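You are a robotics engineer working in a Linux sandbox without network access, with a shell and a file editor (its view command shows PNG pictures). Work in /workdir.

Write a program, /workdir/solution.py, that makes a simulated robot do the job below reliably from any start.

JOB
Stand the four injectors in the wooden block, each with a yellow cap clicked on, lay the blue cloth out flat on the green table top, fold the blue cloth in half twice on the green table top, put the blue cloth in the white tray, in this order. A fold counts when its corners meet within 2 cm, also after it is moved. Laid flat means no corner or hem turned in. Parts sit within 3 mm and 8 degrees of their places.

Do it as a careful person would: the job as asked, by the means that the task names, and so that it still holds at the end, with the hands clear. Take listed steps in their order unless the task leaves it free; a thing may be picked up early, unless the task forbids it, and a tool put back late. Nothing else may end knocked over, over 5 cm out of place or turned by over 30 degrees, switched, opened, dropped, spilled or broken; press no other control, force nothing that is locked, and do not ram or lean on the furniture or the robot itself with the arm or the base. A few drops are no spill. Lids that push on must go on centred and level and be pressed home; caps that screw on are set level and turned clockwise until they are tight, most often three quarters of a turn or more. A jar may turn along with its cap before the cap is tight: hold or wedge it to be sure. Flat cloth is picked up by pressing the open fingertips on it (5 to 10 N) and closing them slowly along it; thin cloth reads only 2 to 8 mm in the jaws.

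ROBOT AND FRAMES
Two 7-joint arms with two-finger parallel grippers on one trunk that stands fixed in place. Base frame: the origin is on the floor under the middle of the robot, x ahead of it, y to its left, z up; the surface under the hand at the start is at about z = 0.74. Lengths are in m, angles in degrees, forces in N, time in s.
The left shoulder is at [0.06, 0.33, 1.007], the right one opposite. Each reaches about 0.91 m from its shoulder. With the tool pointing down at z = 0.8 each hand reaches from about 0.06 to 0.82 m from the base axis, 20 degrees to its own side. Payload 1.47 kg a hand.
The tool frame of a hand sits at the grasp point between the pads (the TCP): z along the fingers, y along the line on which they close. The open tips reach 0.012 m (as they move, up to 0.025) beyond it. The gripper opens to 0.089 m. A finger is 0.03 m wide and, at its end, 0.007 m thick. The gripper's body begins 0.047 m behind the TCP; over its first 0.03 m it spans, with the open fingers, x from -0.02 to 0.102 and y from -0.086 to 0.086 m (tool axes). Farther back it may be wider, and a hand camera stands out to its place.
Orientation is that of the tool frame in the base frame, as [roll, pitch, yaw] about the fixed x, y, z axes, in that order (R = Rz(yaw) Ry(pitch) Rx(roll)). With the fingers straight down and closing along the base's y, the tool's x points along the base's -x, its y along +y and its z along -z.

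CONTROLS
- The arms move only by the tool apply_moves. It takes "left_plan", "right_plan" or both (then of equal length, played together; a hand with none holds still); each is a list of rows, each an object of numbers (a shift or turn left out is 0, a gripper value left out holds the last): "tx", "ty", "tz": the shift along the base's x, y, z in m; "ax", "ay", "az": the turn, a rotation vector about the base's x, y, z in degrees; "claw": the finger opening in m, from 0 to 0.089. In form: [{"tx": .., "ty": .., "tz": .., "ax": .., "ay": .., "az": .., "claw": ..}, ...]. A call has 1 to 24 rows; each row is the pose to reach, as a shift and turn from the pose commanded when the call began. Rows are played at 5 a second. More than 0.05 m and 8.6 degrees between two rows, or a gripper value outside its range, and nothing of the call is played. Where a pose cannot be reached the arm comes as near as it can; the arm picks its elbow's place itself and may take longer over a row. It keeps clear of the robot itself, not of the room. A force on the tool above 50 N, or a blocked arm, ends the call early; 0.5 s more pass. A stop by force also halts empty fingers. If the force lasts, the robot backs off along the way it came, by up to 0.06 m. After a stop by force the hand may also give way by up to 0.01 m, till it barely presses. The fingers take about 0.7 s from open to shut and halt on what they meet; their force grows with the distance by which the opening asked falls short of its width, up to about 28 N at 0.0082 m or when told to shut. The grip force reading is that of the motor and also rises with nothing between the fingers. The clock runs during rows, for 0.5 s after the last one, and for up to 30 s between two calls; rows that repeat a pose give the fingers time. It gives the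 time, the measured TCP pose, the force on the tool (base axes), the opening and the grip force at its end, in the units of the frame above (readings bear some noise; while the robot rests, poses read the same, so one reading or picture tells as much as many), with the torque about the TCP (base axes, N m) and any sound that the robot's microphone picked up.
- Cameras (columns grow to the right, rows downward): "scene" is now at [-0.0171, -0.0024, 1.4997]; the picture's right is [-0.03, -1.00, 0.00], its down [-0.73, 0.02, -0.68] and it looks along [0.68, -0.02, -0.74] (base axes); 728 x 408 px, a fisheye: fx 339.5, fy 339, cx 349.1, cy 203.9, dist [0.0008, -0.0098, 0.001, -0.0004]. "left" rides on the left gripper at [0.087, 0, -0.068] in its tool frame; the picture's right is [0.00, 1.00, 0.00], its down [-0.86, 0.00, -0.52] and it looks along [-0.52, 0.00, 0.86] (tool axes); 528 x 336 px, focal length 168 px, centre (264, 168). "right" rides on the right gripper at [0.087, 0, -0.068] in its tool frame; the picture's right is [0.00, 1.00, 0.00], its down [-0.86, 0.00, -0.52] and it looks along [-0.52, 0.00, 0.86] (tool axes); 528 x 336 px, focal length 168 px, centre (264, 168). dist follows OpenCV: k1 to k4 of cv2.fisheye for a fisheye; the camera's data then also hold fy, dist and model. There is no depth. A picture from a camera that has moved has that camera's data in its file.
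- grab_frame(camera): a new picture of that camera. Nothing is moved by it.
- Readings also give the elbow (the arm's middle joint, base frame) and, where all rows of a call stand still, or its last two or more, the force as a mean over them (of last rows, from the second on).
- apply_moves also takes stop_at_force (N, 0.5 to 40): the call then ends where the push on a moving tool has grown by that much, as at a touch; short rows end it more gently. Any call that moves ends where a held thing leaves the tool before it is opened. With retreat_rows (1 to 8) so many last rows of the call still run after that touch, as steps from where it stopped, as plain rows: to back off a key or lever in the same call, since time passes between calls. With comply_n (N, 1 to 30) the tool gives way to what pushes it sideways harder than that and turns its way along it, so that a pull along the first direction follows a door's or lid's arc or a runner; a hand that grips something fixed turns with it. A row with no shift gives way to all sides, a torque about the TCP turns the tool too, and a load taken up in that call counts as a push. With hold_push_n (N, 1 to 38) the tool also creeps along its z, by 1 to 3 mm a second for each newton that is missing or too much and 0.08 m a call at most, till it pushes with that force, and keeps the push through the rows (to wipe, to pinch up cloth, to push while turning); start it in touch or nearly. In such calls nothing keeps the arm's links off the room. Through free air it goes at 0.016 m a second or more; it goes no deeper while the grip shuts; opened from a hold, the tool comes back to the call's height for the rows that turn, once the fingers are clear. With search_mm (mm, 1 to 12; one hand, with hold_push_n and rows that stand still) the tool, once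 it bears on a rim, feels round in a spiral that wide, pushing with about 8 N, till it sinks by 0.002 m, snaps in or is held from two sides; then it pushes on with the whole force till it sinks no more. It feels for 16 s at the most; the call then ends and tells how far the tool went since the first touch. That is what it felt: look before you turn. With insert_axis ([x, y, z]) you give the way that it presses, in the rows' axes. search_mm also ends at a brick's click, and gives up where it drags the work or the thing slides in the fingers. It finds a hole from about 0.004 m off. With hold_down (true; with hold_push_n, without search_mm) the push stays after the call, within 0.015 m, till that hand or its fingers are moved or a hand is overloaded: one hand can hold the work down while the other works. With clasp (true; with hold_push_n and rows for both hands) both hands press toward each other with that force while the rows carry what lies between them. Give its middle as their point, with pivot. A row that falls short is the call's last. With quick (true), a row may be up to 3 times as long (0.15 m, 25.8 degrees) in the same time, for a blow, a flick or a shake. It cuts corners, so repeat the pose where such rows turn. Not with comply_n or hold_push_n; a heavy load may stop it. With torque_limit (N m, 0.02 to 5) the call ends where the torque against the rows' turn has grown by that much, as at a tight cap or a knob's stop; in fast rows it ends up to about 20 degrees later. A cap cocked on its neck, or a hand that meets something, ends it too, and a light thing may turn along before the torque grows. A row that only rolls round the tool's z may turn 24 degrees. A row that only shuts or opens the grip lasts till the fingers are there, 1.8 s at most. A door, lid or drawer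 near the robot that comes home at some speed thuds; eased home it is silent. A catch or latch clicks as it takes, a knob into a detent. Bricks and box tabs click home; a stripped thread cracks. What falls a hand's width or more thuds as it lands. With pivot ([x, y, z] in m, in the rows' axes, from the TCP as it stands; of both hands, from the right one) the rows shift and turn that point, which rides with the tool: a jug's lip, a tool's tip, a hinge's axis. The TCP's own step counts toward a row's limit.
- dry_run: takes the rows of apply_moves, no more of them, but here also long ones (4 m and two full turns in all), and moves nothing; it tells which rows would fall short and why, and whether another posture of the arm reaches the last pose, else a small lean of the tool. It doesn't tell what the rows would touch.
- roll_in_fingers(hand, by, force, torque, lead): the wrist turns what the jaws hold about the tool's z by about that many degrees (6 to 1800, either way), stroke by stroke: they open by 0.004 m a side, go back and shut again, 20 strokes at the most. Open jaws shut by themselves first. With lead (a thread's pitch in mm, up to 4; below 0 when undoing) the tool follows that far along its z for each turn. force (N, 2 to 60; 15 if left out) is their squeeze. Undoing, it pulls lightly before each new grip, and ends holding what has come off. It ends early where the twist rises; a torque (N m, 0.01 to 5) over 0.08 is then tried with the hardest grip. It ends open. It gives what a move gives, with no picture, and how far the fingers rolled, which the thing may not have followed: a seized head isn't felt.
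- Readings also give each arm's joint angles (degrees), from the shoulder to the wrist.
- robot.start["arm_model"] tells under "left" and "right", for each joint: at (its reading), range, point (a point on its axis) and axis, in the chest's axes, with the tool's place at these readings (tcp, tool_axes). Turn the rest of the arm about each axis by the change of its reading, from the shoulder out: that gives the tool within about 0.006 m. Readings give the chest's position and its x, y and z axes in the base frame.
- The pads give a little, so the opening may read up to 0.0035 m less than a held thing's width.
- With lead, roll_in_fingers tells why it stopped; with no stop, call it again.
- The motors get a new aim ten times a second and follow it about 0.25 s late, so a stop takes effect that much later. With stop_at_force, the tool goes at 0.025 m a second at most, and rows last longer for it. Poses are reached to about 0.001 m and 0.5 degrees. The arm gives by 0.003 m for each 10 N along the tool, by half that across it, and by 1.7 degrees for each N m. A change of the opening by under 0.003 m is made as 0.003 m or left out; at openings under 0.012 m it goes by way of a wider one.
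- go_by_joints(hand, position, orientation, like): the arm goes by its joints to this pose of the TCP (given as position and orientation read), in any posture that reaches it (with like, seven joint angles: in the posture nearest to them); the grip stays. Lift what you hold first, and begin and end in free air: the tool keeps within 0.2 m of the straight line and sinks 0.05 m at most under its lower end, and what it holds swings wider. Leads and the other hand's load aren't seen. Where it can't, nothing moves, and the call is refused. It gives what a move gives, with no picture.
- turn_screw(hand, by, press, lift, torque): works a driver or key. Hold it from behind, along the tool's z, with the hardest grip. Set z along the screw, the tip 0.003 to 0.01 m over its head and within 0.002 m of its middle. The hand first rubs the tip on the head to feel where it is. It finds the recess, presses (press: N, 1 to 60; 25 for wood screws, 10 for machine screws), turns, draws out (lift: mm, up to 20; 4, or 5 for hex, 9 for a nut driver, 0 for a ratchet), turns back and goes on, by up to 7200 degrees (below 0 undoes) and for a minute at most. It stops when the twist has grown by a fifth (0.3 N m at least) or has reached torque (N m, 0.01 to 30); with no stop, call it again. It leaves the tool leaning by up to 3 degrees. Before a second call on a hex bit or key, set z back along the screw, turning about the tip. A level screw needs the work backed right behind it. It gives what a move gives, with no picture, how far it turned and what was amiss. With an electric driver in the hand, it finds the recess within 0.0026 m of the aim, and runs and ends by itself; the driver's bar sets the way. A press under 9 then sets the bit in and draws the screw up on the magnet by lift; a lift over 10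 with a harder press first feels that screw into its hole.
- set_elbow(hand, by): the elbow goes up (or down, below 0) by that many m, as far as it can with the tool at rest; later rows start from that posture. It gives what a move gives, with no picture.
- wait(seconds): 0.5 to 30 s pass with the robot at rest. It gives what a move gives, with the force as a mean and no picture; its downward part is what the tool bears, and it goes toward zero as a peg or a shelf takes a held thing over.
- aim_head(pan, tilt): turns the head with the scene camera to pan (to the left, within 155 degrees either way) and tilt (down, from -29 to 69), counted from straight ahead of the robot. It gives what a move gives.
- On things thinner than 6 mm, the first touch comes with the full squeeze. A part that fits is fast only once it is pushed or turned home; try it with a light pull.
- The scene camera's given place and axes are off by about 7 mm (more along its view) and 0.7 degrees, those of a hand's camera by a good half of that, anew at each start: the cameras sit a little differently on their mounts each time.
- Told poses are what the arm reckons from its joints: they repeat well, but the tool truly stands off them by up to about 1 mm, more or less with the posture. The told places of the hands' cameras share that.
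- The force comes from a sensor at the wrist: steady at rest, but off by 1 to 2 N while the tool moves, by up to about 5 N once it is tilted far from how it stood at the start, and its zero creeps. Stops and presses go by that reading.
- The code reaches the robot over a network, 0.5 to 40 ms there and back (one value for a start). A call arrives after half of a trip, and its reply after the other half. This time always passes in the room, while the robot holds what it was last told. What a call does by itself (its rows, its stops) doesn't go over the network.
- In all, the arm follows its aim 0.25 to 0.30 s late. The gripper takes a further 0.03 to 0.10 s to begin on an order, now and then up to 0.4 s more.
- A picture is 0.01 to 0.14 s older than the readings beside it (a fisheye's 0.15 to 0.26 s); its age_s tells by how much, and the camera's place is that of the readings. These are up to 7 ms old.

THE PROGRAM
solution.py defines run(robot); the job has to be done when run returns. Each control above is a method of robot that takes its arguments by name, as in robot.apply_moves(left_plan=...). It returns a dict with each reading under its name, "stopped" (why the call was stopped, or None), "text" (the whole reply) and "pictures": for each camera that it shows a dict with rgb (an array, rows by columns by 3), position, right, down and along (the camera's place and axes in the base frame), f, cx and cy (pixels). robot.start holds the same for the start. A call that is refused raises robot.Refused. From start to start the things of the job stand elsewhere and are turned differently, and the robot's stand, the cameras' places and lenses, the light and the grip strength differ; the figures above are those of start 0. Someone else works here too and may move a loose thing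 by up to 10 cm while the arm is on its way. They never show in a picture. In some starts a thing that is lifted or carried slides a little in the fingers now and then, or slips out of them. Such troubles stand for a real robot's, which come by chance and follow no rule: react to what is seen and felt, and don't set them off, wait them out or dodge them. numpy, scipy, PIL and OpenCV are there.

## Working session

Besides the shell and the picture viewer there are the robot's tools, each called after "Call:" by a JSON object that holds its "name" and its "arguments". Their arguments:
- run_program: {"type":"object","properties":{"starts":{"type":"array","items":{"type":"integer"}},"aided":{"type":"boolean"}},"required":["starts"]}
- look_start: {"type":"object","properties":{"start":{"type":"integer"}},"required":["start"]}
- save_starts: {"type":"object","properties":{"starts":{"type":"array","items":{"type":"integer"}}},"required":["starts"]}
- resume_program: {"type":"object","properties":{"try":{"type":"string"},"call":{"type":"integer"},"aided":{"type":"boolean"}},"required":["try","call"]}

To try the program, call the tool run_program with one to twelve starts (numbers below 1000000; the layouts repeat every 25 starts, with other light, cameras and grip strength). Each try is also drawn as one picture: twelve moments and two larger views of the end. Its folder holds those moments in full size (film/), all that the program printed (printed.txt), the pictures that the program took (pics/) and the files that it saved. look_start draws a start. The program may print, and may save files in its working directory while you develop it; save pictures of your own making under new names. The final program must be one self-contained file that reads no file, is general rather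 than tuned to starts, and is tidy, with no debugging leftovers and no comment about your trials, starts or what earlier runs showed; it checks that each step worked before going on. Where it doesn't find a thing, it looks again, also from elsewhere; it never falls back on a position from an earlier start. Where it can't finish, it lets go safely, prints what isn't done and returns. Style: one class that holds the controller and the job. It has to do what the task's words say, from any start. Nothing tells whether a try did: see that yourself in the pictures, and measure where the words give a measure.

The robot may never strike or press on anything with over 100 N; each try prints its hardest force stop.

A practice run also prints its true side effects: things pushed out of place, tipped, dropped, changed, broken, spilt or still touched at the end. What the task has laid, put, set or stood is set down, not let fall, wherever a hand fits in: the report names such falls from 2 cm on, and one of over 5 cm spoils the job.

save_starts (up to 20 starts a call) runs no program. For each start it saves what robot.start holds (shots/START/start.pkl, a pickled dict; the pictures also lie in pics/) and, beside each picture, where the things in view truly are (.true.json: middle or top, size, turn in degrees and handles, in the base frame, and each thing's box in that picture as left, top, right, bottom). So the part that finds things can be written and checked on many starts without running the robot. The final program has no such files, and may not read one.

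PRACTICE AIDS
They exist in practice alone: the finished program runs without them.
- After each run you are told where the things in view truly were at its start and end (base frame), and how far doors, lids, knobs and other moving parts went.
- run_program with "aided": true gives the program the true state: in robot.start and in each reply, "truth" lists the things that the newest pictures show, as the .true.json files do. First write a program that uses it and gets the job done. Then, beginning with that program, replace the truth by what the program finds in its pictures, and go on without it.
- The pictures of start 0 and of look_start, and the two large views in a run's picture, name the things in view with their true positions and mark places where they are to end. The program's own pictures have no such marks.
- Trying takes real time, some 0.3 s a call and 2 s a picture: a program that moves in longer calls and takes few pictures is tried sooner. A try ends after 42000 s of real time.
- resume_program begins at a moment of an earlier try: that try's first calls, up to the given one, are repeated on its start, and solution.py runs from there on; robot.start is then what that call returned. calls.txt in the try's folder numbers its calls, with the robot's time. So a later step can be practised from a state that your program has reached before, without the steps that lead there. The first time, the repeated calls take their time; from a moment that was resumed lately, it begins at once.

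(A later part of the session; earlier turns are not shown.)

```bash
cd /workdir && cat dev/11_looking.py dev/12_handling.py
```

```text
    # ------------------------------------------------------------------ looking

    def view(self, hand):
        """A new picture of a hand's camera, with its pose and its colours set right."""
        self.call("wait", seconds=0.5)
        view = make_view(self.call("grab_frame", camera=hand)["pictures"][hand], self.mounts[hand], self.gains[hand])
        if self.width(hand) < OPEN - 0.004:
            points, hidden = gripper_points(round(self.width(hand), 3)), np.zeros(view.free.shape, np.uint8)
            for side in (1, -1):
                finger = points[(side * points[:, 1] >= 0) & (points[:, 2] > -0.016)]
                cv2.fillConvexPoly(hidden, cv2.convexHull(project(view, placed(finger, [self.pose(hand)])[0]).astype(np.int32)), 1)
            hidden[250:] = 1
            view.free = view.free & (cv2.dilate(hidden, np.ones((9, 9), np.uint8)) == 0)
        return read_colours(view)

    def watch(self, hand, eye, targets, liked=None):
        """A view of some places from an eye point, or from as little above it as the hand's room allows."""
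        room, now = obstacles(self.scene), self.axes(hand) if liked is None else liked
        best, body = (np.inf, None), np.vstack([gripper_points(width) for width in (0.0, 0.045, OPEN)])
        for rise in np.arange(0, 0.2, 0.025):
            place, options = np.asarray(eye, float) + UP * rise, []
            for yaw, pitch in product(range(-170, 180, 20), (0, -15, -30, -45)):
                axes = attitude(yaw, pitch)
                camera = Record(place=place, axes=axes @ CAMERA_AXES, f=185.0, centre=np.array([264.0, 168.0]))
                missed = 1 - sample(gripper_mask(), project(camera, targets)).mean()
                turn = Rotation.from_matrix(axes @ now.T).magnitude()
                options.append((5 * missed + (0.15 if liked is None else 0.8) * turn + 12 * rise + 0.3 * attitude_costs(axes, self.azimuth(hand, place)), axes))
            for cost, axes in sorted(options, key=lambda option: option[0]):
                pose = (place - axes @ CAMERA_AT, axes)
                if cost < best[0] and clearance(room, placed(body, [pose]))[0] > 0.015:
                    effort = strain(self.posture(hand, *pose))
                    if effort < 1.1:
                        best = min(best, (cost + effort ** 2, pose), key=lambda option: option[0])
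        if best[1] is not None:
            self.travel(hand, best[1], OPEN)
        return self.view(hand)

    def calibrate(self, hand, middle):
        """Find how the hand's camera sits on its mount, from views of the bare table."""
        azimuth, pictures = self.azimuth(hand, middle), []
        for twist, pitch, eye in ((-80, -20, (0.07, 0.0, 0.22)), (-45, -28, (-0.05, -0.04, 0.21)), (-25, 0, (0.04, -0.06, 0.18)),
                                  (25, -28, (-0.04, 0.05, 0.25)), (40, 0, (0.08, 0.02, 0.19)), (80, -20, (-0.02, -0.05, 0.22))):
            axes = attitude(azimuth + twist, pitch)
            place = middle + eye - axes @ CAMERA_AT
            while strain(self.posture(hand, place, axes)) > 1.2 and apart(place, middle) < 0.3:
                place = place - heading(azimuth) * 0.02 * np.sign(apart(place, self.chest + self.models[hand].point[0]) - 0.45)
            self.travel(hand, (place, axes), OPEN)
            view = self.view(hand)
            pictures.append(dict(view.picture, rgb=view.rgb))
        self.mounts[hand] = mount_error(pictures, middle)
        if DEBUG: print('cal', hand, self.mounts[hand])

    def park(self, hand):
        place = self.chest + [0.38, SIDE[hand] * 0.45, 0.08]
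        self.travel(hand, (place, attitude(0)), OPEN)

    def set_up(self):
        """Get to know the cameras and the things that stay where they are."""
        scene, views = self.scene, []
        for hand in HANDS:
            self.swing(hand, self.chest + [0.42, 0.05 + SIDE[hand] * 0.29, 0.1], attitude(0, -30))
            self.grip(hand, OPEN)
        middle = at(self.chest + [0.55, 0, 0], scene.table)
        for hand in HANDS:
            view = self.view(hand)
            ahead, seen = from_above(view, level_grid(middle + [0.1, -0.05, 0], 0.2, 0.005))
            shown = view.rgb[is_green(view.rgb * TABLE_COLOUR / np.median(ahead[seen], axis=0)) & view.free]
            self.gains[hand] = TABLE_COLOUR / np.median(shown, axis=0)
            views.append(read_colours(make_view(view.picture, self.mounts[hand], self.gains[hand])))
        scene.edges = table_edges(views, middle)
        block = find_box(views, "block", middle + [0, 0.1, 0.062], (0.3, 0.5))
        bare = at(block.top + [0.03, -0.33, 0], scene.table)
        self.park("left")
        self.calibrate("right", bare)
        self.park("right")
        self.calibrate("left", bare)
        square = lattice((-0.12, 0, 0.2, 0.42), (-0.25, 0, 0.35), [-0.05])
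        views = [self.watch("left", block.top + [0.1, side, 0.36], block.top + square) for side in (-0.15, 0.1)]
        scene.boxes = {"block": find_box(views, "block", block.top, 0.15),
                       "rack": find_box(views, "rack", at(block.top, scene.table + 0.06), 0.18, range(-40, 41, 4)),
                       "tray": find_box(views, "tray", at(block.top + [0.25, 0, 0], scene.table + 0.022), (0.15, 0.3), range(-44, 46, 4)),
                       "basket": find_box(views, "basket", at(block.top + [0, 0.25, 0], scene.table + 0.045), 0.15, range(-24, 25, 4))}
        self.place_board()
        grid = level_grid(bare + [0, -0.25, 0.02], 0.28, 0.005)
        cloth = grid[ndimage.binary_opening(evidence(views, "blue", grid)[0] > 0.4, iterations=2)]
        if len(cloth):
            scene.heaps = [make_box((cloth.min(axis=0) + cloth.max(axis=0)) / 2 + UP * 0.03, 0.0, np.ptp(cloth, axis=0) + [0.02, 0.02, 0.05])]

    def place_board(self):
        scene, rack = self.scene, self.scene.boxes["rack"]
        board = make_box(rack.top - RACK_ON_BOARD * rack.turn[:, 0] - UP * SIZES["rack"][2], rack.yaw, SIZES["board"])
        scene.boxes["board"] = board
        scene.area = (board.top[:2] + [0.03, -0.17], np.array([0.22, 0.35]))

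    def follow_box(self, views, name, reach):
        """Bring a box up to date, on the level where it shows best."""
        old, table = self.scene.boxes[name], self.scene.table
        levels = (table + 0.062, table + 0.05) if name == "block" else (old.top[2],)
        finds = [find_box(views, name, at(old.top, level), reach, old.yaw + np.arange(-32, 33, 4)) for level in levels]
        found = max(finds, key=lambda box: box.match + box.clearness + 0.1 * (box.top[2] == old.top[2]))
        if found.match > 0.25:
            self.scene.boxes[name] = found

    def survey(self):
        """Find the block, the injectors and the caps anew, looking from more places while some are missing."""
        scene, views = self.scene, []
        eyes = [(0.02, -0.41), (0.02, -0.3), (0.02, -0.17), (0.045, -0.04), (0.045, 0.07), (-0.09, 0.05),
                (-0.08, -0.08), (0.14, 0.0), (-0.03, 0.14), (-0.08, -0.25), (0.12, -0.25)]
        if self.position("left")[1] > scene.boxes["board"].top[1] - 0.1:
            eyes[:6] = eyes[5::-1]
        for eye in eyes:
            board = scene.boxes["board"]
            targets = board.top + lattice(np.linspace(-0.14, 0.16, 5), eye[1] + np.linspace(-0.13, 0.08, 4), [0]) @ board.turn.T
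            views.append(self.watch("left", board.top + board.turn @ at(eye, 0.24), targets, attitude(-90, -15)))
            if len(views) in (6, 8, 11):
                self.read_scene(views)
                if len(scene.things) == 8:
                    break

    def read_scene(self, views):
        scene = self.scene
        self.follow_box(views, "rack", 0.11)
        self.follow_box(views, "block", 0.13)
        self.place_board()
        for view in views:
            prepare(view, scene)
        known, scene.views, scene.things = [thing.seat for thing in scene.things], views, []
        for name in ("block", "rack"):
            for index, hole in enumerate(holes_of(scene.boxes[name])):
                filled = clutter(views, hole) > (0.22 if (name, index) in known else 0.27)
                capped = name == "block" and evidence(views, "cap", hole + lattice((-0.004, 0.004), (-0.004, 0.004), [0.048]))[0].mean() > 0.55
                for kind, height, there in (("injector", 0.002, filled), ("cap", 0.043, filled and capped)):
                    if there:
                        scene.things.append(make_thing(kind, hole + UP * height, UP, (name, index)))
                        claim(views, scene.things[-1])
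        for kind in PROFILES:
            scene.things += find_loose(views, scene, kind, max(4 - len(self.things(kind)), 0))

    def things(self, kind, seat=None):
        """The things of a kind: all, those in the block or the rack, or the loose ones."""
        return [thing for thing in self.scene.things if thing.kind == kind and seat in (None, thing.seat[0])]

    def look_closer(self, thing, eyes):
        """Fit a thing anew to views from close by; tell whether it is still there."""
        scene = self.scene
        views = [self.watch("left", thing.place + eye, thing.place + lattice((-0.035, 0.035), (-0.035, 0.035), [0])) for eye in eyes]
        earlier = sorted(scene.views, key=lambda view: apart(view.place, thing.place))
        return self.refit(thing, views + earlier[:5 if thing.axis[2] > 0.45 else 2])

    def refit(self, thing, views):
        scene = self.scene
        for view in views:
            prepare(view, scene)
        for other in scene.things:
            if other is not thing:
                claim(views, other)
        if thing.kind == "cap":
            found = fit_cap(views, [(thing.place, level) for level in supports(scene, thing.place)])
        else:
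            found = fit_injector(views, scene, thing)
        if DEBUG and (not found.sound or np.linalg.norm(found.place - thing.place) > 0.003 or found.axis @ thing.axis < 0.99): print('  refit', thing.kind, found.place - thing.place, found.axis, 'mis %.2f sure %.2f' % (found.misfit, found.sure), found.sound)
        if found.sound and np.linalg.norm(found.place - thing.place) < 0.03:
            vars(thing).update(vars(found), examined=True)
            return True
        self.doubted.append(thing.place)
        return sum(np.linalg.norm(place - thing.place) < 0.008 for place in self.doubted) > 1

    # ------------------------------------------------------------------ handling

    def plan(self, thing, goals, scene=None):
        """The best way for the left hand to take a thing and bring it to one of the goals, or None."""
        room, local, ways = obstacles(scene or self.scene, thing), hold_attitudes(), holds(thing.kind)
        ends, slides = [thing] + goals, exits(scene or self.scene, thing, self.least_room)
        if not slides:
            return None
        drawn_out = exit_shifts(slides[0])[[1, 2, 4]] if np.hypot(*slides[0][:2]) > 0.025 else ()
        axes = np.array([frame_of(end.axis) @ local for end in ends])
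        costs = np.array([attitude_costs(turned, self.azimuth("left", end.place)) + end.cost for end, turned in zip(ends, axes)])
        for place, turned in self.failed:
            if np.linalg.norm(place - thing.place) < 0.01:
                costs[0] += 1.5 * np.exp(-((axes[0] - turned) ** 2).sum(axis=(-1, -2)) / 0.3)
        pairs = costs[0][None, :, None] + costs[1:, None]

        @lru_cache(maxsize=None)
        def judge(index, turn, lean):
            turned = axes[index, turn, lean]
            cost = hold_costs(room, ends[index], turned, ways, self.least_room, () if index else drawn_out)
            if not np.isfinite(cost).any():
                return cost
            effort = strain(self.posture("left", *hold_pose(ends[index], turned, ways[0])))
            return cost + (effort ** 2 if effort < 1.15 else np.inf)

        best, extras = None, np.array([hold.cost for hold in ways])
        for flat in np.argsort(pairs, axis=None)[:np.isfinite(pairs).sum()]:
            goal, turn, turn_there, lean = map(int, np.unravel_index(flat, pairs.shape))
            if (best and pairs.flat[flat] > best.cost - 0.25) or judge.cache_info().misses > 3000:
                break
            if np.isfinite(judge(0, turn, lean)).any():
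                total = pairs.flat[flat] + extras + judge(0, turn, lean) + judge(goal + 1, turn_there, lean)
                if total.min() < (best.cost if best else np.inf):
                    hold = ways[np.argmin(total)]
                    best = Record(cost=total.min(), thing=thing, hold=hold, goal=goals[goal], axes=axes[0, turn, lean],
                                  axes_there=axes[goal + 1, turn_there, lean], slides=slides)
        return best

    def failures(self, thing):
        """How often a hold on a thing has failed where it is now."""
        return sum(np.linalg.norm(place - thing.place) < 0.01 for place, _ in self.failed)

    def creep(self, goal, force, step=0.005):
        """Move the left hand to a place until it meets something; tell how far short it stopped."""
        self.move("left", goal, step=step, stop_at_force=force)
        return float(np.linalg.norm(self.position("left") - goal))

    def back_off(self, opening):
        """Open the left hand's fingers and draw them out along themselves."""
        self.grip("left", opening)
        self.shift("left", -0.04 * self.axes("left")[:, 2], step=0.015)

    def holding(self, plan):
        return abs(self.width("left") - plan.hold.width) < (0.006 if plan.thing.kind == "cap" else 0.0035)

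    def take(self, plan):
        """Take the planned hold and lift the thing free; tell whether it is in the hand."""
        thing, hold = plan.thing, plan.hold
        place, axes = hold_pose(thing, plan.axes, hold)
        self.failed.append((thing.place, axes))
        if not self.travel("left", (place - 0.04 * axes[:, 2], axes), hold.opening):
            return False
        if thing.seat[0] == "loose":
            view = self.view("left")
            prepare(view, self.scene)
            for other in self.scene.things:
                if other is not thing:
                    claim([view], other)
            found = fit_outline([view], thing, on_its_level, 3)
            if DEBUG and (found.misfit > 0.35 or apart(found.place, thing.place) > 0.005): print('  hover', found.place - thing.place, 'mis %.2f' % found.misfit, found.sound)
            off = found.place - thing.place
            gone = found.seen and found.misfit > 0.5 or np.linalg.norm(off - 0.65 * (off @ thing.axis) * thing.axis) > 0.007
            if gone and self.failures(thing) < 2:
                return False
        if self.creep(place, 6) > 0.003:
            if DEBUG: print('  blocked', self.position("left") - place)
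            self.back_off(hold.opening)
            return False
        self.grip("left", 0.0)
        skin = skin_of(thing)
        plan.skin = (skin - place) @ axes
        if self.holding(plan):
            room, points = obstacles(self.scene, thing), np.vstack([skin, placed(gripper_points(hold.width), [(place, axes)])[0]])
            slide = max(plan.slides, key=lambda slide: min(clearance(room, points + exit_shifts(slide)[:, None]).min(), 0.002)
                        - 0.03 * np.hypot(*slide[:2]))
            if DEBUG and slide[:2].any(): print('  slide out', slide)
            if self.follow({"left": [place + slide, place + slide + UP * 0.005]}, step=0.005, stop_at_force=10) and self.holding(plan):
                self.failed.pop()
                return True
            if self.holding(plan):
                self.creep(place, 6)
        if DEBUG: print('  no hold', self.width("left"), self.state["stopped"])
        self.back_off(hold.opening)
        return False

    def bring(self, plan, above):
        """Carry the held thing to a little above its goal."""
        place, axes = hold_pose(plan.goal, plan.axes_there, plan.hold)
        self.travel("left", (place + UP * above, axes), held=plan)
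        return self.holding(plan) and np.linalg.norm(self.position("left") - place - UP * above) < 0.005

    def set_down(self, plan):
        """Put the held thing on the table at its goal, or straight below if it does not get there."""
        place = hold_pose(plan.goal, plan.axes_there, plan.hold)[0]
        if not self.bring(plan, 0.02):
            place = at(self.position("left"), place[2])
        if self.holding(plan):
            self.creep(place, 4, 0.004)
        self.back_off(min(plan.hold.opening + 0.004, OPEN))

    def free_spot(self, thing):
        """A roomy place on the bare table within easy reach of the left hand."""
        scene, board = self.scene, self.scene.boxes["board"]
        spots = at(board.top, scene.table + 0.01) + lattice(np.arange(-0.09, 0.2, 0.015), np.arange(-0.405, -0.15, 0.015), [0])
        size = 0.045 if thing.kind == "injector" else 0.01
        room = np.min([box_distance(box, spots) for box in (*scene.boxes.values(), *scene.heaps)], axis=0) - 0.03
        for other in scene.things:
            if other is not thing:
                room = np.minimum(room, thing_distance(other, spots))
        brink = np.maximum(0.16 - inside_by(scene.edges, spots), 0)
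        stained = evidence(scene.views, "injector", spots[:, None] + lattice((-0.025, 0, 0.025), (-0.025, 0, 0.025), [-0.01]))[0].mean(axis=1)
        reach = np.linalg.norm((spots - self.chest - self.models["left"].point[0])[:, :2], axis=1)
        score = np.minimum(room - size, 0.04) - 0.25 * brink - 0.03 * stained - 0.6 * np.maximum(np.abs(reach - 0.52) - 0.12, 0)
        return spots[np.argmax(score - 0.02 * np.linalg.norm(spots - thing.place, axis=1))]

    def resting_goals(self, thing, rise):
        """Ways for a thing to be set on a free spot with its axis rising by this angle; best it lies across the arm."""
        spot, goals = self.free_spot(thing), []
        drops = (0.0003,) if thing.kind == "injector" else (0.0003, 0.003)
        for turn, drop in product(range(0, 360, 30) if abs(rise) < 90 else [0], drops):
            axis = heading(self.azimuth("left", spot) + turn) * np.cos(np.radians(rise)) + UP * np.sin(np.radians(rise))
            goals.append(make_thing(thing.kind, at(spot, self.scene.table + depth_below(thing.kind, axis[2]) + drop), axis))
            goals[-1].cost = 100 * drop + (0.6 * abs(abs(wrap(turn)) - 90) / 90 if abs(rise) < 45 else 0)
        return goals

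    def slide(self, name, by):
        """Take the block, or the wall of the laundry basket, between the fingers and slide it."""
        box, options = self.scene.boxes[name], []
        room = obstacles(self.scene, box)
        if name == "block":
            spots, yaws, opening, shut = box.top + np.outer((0, 0.023, -0.023, 0.046, -0.046, 0.07, -0.07), box.turn[:, 1]), (-90, 90), 0.066, 0.0
        else:
            wall = box.top - box.turn[:, 1] * (box.half[1] - 0.003)
            spots, yaws, opening, shut = wall + np.outer((0, 0.02, -0.02, 0.04, -0.04, 0.06, -0.06), box.turn[:, 0]), (0,), 0.018, 0.013
        for spot, yaw, roll in product(spots, yaws, (0, 10, -10)):
            axes = attitude(box.yaw + yaw, 0, roll)
            pose = (spot - UP * 0.011 - axes[:, 2] * tip_reach(opening), axes)
            free = clearance(room, placed(gripper_points(opening), [(pose[0] + UP * rise, axes) for rise in (0, 0.02, 0.04)])).min()
            effort = max(strain(self.posture("left", pose[0] + part * by, axes)) for part in (0, 1))
            options.append((effort ** 2 + 10 * apart(spot, spots[0]) + abs(roll) / 20 - 300 * min(free, 0.004), free, pose))
        _, free, (place, axes) = min(options, key=lambda option: option[0])
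        if DEBUG: print('  slide', name, by, free, place)
        if free < 0 or not self.travel("left", (place + UP * 0.05, axes), opening):
            return False
        reached = self.creep(place, 8) < 0.004
        if reached:
            self.grip("left", shut)
            start = self.position("left")
            self.creep(start + by, 22)
            done = (self.position("left") - start) * [1, 1, 0]
            self.scene.boxes[name] = make_box(box.top + done, box.yaw, 2 * box.half)
            self.slid[name] = self.slid.get(name, 0) + done
        self.grip("left", opening)
        self.shift("left", UP * 0.05, step=0.015)
        return reached
```

```bash
cd /workdir && cat dev/13_injectors.py
```

```text
    # ------------------------------------------------------------------ injectors and caps

    def in_the_open(self, thing):
        return min(box_distance(box, thing.place) for box in self.scene.boxes.values()) > 0.055

    def examine(self, thing):
        """Look closely at a loose thing: an injector from two sides, a cap from above and, if it lies on its side, from both ends."""
        if thing.examined:
            return True
        if thing.kind == "injector":
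            aside = unit(thing.axis * [1, 1, 0]) * 0.07
            if thing.axis[2] > 0.8:
                prop = min((self.scene.boxes[name] for name in ("block", "rack", "basket")), key=lambda box: box_distance(box, thing.place))
                aside = prop.turn[:, np.argmin((np.abs((thing.place - prop.top) @ prop.turn) - prop.half)[:2])] * 0.1
            return self.look_closer(thing, [UP * 0.14 + aside, UP * 0.14 - aside])
        views = [self.watch("left", thing.place + UP * 0.11, thing.place + lattice((-0.02, 0.02), (-0.02, 0.02), [0]))]
        if not self.refit(thing, views):
            return False
        for end in (1, -1):
            if abs(thing.axis[2]) < 0.5 and thing.sure < 0.25:
                ends = unit(thing.axis * np.sign(thing.axis @ (thing.place - self.chest))) * end
                views.append(self.watch("left", thing.place + UP * 0.11 + ends * 0.09, thing.place + lattice((-0.02, 0.02), (-0.02, 0.02), [0])))
                self.refit(thing, views)
        return True

    def lay_out(self, thing, scene=None):
        """A plan to set a loose thing on the bare table as it lies."""
        rise = 0 if thing.kind == "injector" or abs(thing.axis[2]) < 0.5 else 90 * np.sign(thing.axis[2])
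        return self.plan(thing, self.resting_goals(thing, rise), scene)

    def turn_up(self, cap):
        """A plan to set a cap down so far turned that it tips from its top onto its side, or from there onto its rim."""
        if cap.kind != "cap" or cap.axis[2] > 0.5 or cap.sure < 0.15 and not self.in_the_open(cap):
            return None
        for goal in self.tipped:
            if cap.sure < 0.25 and apart(goal.place, cap.place) < 0.03 and goal.axis @ cap.axis < 0:
                cap.axis = -cap.axis
        return self.plan(cap, self.resting_goals(cap, 70 if cap.axis[2] > -0.5 else -20))

    def can_wait(self, thing):
        """Whether a thing can still be taken where it lies when the block is full and all is back in its place."""
        scene = self.scene
        boxes = {name: make_box(box.top - self.slid.get(name, 0), box.yaw, 2 * box.half) for name, box in scene.boxes.items()}
        things = [other for other in scene.things if other.seat[0] == "loose"]
        things += [make_thing("injector", hole + UP * 0.005, UP) for hole in holes_of(boxes["block"])]
        self.least_room = ROOMY
        return self.in_the_open(thing) or self.lay_out(thing, Record(**{**vars(scene), "boxes": boxes, "things": things})) is not None

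    def next_hole(self):
        """The injector to be, in the first free hole: filled in a row, the holes leave the hand one free side."""
        taken = [thing.seat[1] for thing in self.things("injector", "block")]
        return [make_thing("injector", hole + UP * 0.002, UP, ("block", index))
                for index, hole in enumerate(holes_of(self.scene.boxes["block"])) if index not in taken][:1]

    def move_out(self, thing):
        """Lay a thing out if it can be taken; tell whether anything was tried."""
        if self.examine(thing):
            plan = self.turn_up(thing) or self.lay_out(thing)
            if plan is None:
                return False
            if self.take(plan):
                self.set_down(plan)
                if -0.5 < plan.goal.axis[2] < -0.1:
                    self.tipped.append(plan.goal)
        return True

    def give_up_hold(self, plan):
        """Lay what the hand holds on the bare table again, as flat as the hold allows."""
        if not self.holding(plan):
            self.back_off(OPEN)
            return
        self.shift("left", UP * 0.05, step=0.015)
        local, room = frame_of(plan.goal.axis).T @ plan.axes_there, obstacles(self.scene, plan.thing)
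        options = []
        for rise in (90,) if plan.thing.kind == "cap" else (0, 12, 24, 36):
            for goal, turn in product(self.resting_goals(plan.thing, rise), range(0, 360, 15)):
                axes = frame_of(goal.axis) @ spin(UP * np.radians(turn)) @ local
                options.append((attitude_costs(axes, self.azimuth("left", goal.place)) + goal.cost + rise / 12, goal, axes))
        options.sort(key=lambda option: option[0])

        def possible(option):
            pose = hold_pose(*option[1:], plan.hold)
            return clearance(room, placed(gripper_points(plan.hold.opening), [pose]))[0] > -0.001 and strain(self.posture("left", *pose)) < 1.15

        _, plan.goal, plan.axes_there = next(filter(possible, options[:300]), options[0])
        self.set_down(plan)

    def insert(self, thing):
        """Stand an injector in a free hole of the block; tell whether anything was tried."""
        if thing.seat[0] == "loose" and not self.examine(thing):
            return True
        plan = self.plan(thing, self.next_hole())
        if plan is None or abs(plan.hold.along) > 0.027:
            return False
        if not self.take(plan):
            return True
        if self.bring(plan, 0.057) and self.sink(hold_pose(plan.goal, plan.axes_there, plan.hold)[0]):
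            self.back_off(plan.hold.opening)
        else:
            self.give_up_hold(plan)
        return True

    def sink(self, seat):
        """Lower the held injector into its hole; circling the nozzle in the hole brings the loose block into line."""
        for force in (3, 5, 8, 12):
            self.creep(seat - UP * 0.012, force, 0.004)
            left = self.position("left")[2] - seat[2]
            if DEBUG: print('  sink', left, self.force("left"), self.width("left"))
            if left < 0.012:
                if left > 0.003:
                    self.creep(seat - UP * 0.004, 10, 0.003)
                return left > -0.009
            if left > 0.038 or self.width("left") < 0.015:
                return False
            centre = seat + UP * (max(left, 0.024) + 0.004)
            self.follow({"left": [centre] + [centre + heading(turn * 24) * (0.0072 - 0.0012 * turn / 42) for turn in range(42)] + [centre]})
        return False

    def put_on(self, cap):
        """Put a standing cap on an injector that has none; tell whether anything was tried."""
        capped = [thing.seat for thing in self.things("cap", "block")]
        goals = [make_thing("cap", injector.place + UP * 0.042, UP, injector.seat)
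                 for injector in self.things("injector", "block") if injector.seat not in capped]
        if not goals:
            return False
        if not self.examine(cap):
            return True
        plan = self.plan(cap, goals[:1]) if cap.axis[2] > 0.5 else None
        if plan is None:
            return self.move_out(cap)
        if not self.take(plan):
            return True
        seat, self.heard = hold_pose(plan.goal, plan.axes_there, plan.hold)[0], ""
        if self.bring(plan, 0.02):
            self.move("left", seat + UP * 0.015)
            self.creep(seat - UP * 0.006, 3, 0.002)
            if DEBUG: print('  cap touch', self.position("left") - seat)
            if self.position("left")[2] > seat[2] + 0.004:
                self.call("apply_moves", left_plan=[{}] * 3, hold_push_n=10, search_mm=4)
                if DEBUG: print('  cap search', self.position("left") - seat, self.force("left"))
            if -0.0045 < self.position("left")[2] - seat[2] < 0.004 and self.holding(plan):
                top = plan.goal.place + (self.position("left") - seat) * [1, 1, 0] + UP * 0.007
                self.back_off(plan.hold.opening)
                self.press(top, plan.goal.seat)
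                return True
        self.give_up_hold(plan)
        return True

    def press(self, top, seat):
        """Press a cap home with the shut fingertips, and listen for its click."""
        axes = attitude(self.scene.boxes["block"].yaw - 90)
        self.travel("left", (top + UP * (TIP + 0.012), axes), 0.0)
        self.creep(top + UP * (TIP - 0.006), 3, 0.002)
        rest = self.position("left")
        for force in (20, 38, 38):
            if "snap" not in self.heard and rest[2] > top[2] + TIP - 0.005:
                self.call("apply_moves", left_plan=[{}] * 9, hold_push_n=force)
        if DEBUG: print('  press', rest - top - UP * TIP, self.heard)
        if "snap" in self.heard:
            self.clicked.add(seat)
        self.shift("left", UP * 0.06, step=0.02)

    def make_room(self, thing):
        """Move a cap, the block or the laundry basket away from a thing that cannot be taken."""
        boxes, caps = self.scene.boxes, [cap for cap in self.things("cap", "loose") if cap is not thing]
        board, block, basket = boxes["board"], boxes["block"], boxes["basket"]
        if any(self.move_out(cap) for cap in caps if thing_distance(thing, cap.place) < 0.045):
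            return True
        away = -np.sign((thing.place - block.top) @ block.turn[:, 0]) * block.turn[:, 0]
        spare = 0.067 - (block.top - board.top) @ away
        if "basket" not in self.slid and box_distance(basket, thing.place) < (0.03 if spare > 0.015 else 0.07):
            if self.slide("basket", basket.turn[:, 1] * 0.04):
                return True
        if spare < 0.015 or box_distance(block, thing.place) > 0.09:
            return False
        sweep = make_box(block.top + away * spare / 2, block.yaw, 2 * block.half + [spare, 0, 0.012])
        if any(self.move_out(cap) for cap in caps if box_distance(sweep, cap.place) < 0.012):
            return True
        room = obstacles(self.scene, block, board, *self.things("injector", "block"), *self.things("cap", "block"))
        front = block.place + away * block.half[0] + lattice([0], np.linspace(-1, 1, 25) * block.half[1], (-0.018, -0.01, 0.02)) @ block.turn.T
        way = 0.0
        while way < spare - 0.004 and clearance(room, front + away * (way + 0.005)) > 0.003:
            way += 0.005
        if way > 0.012 and self.slide("block", away * way):
            return True
        return "basket" not in self.slid and box_distance(basket, thing.place) < 0.07 and self.slide("basket", basket.turn[:, 1] * 0.04)

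    def slide_back(self):
        """Put the block and the laundry basket back where they stood; tell whether one was moved."""
        moved = [name for name, by in list(self.slid.items()) if self.slide(name, -by)]
        for name in moved:
            del self.slid[name]
        return bool(moved)

    def next_step(self):
        """Do the next thing that brings the injectors and caps nearer their places; tell whether there was one."""
        caps, injectors = (sorted(self.things(kind, "loose"), key=self.failures) for kind in ("cap", "injector"))
        standing = [thing for thing in injectors if thing.axis[2] > 0.9]
        lying = [thing for thing in injectors if thing.axis[2] <= 0.9]
        urgent = [thing for thing in lying + caps if not self.can_wait(thing)]
        if len(urgent) == 1 and urgent[0].kind == "injector" and self.insert(urgent[0]):
            return True
        for self.least_room in (ROOMY, TIGHT):
            if any(map(self.move_out, urgent)) or any(map(self.insert, standing + self.things("injector", "rack"))):
                return True
            if any(map(self.make_room, urgent + standing)) or any(map(self.move_out, standing)):
                return True
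        if not urgent + standing and len(self.scene.things) == 8 and self.slide_back():
            return True
        for self.least_room in (ROOMY, TIGHT):
            if any(map(self.insert, lying)) or any(map(self.move_out, lying)) or any(map(self.make_room, lying)):
                return True
        for cap in self.things("cap", "block"):
            if cap.seat not in self.clicked:
                self.heard = ""
                self.press(cap.place + UP * 0.007, cap.seat)
                return True
        for self.least_room in (ROOMY, TIGHT):
            if len(self.things("injector", "block")) == 4 and (any(map(self.put_on, caps)) or any(map(self.make_room, caps))):
                return True
        return False

    def injectors_done(self):
        return (len(self.things("injector", "block")) == 4 and not self.slid
                and sum(cap.seat in self.clicked for cap in self.things("cap", "block")) == 4)

    def stand_injectors(self):
        idle = 0
        for _ in range(50):
            self.survey()
            if self.injectors_done():
                return
            idle = 0 if self.next_step() else idle + 1
            if idle == 3:
                break
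        raise Trouble("not all four injectors stand in the block with their caps clicked on")
```

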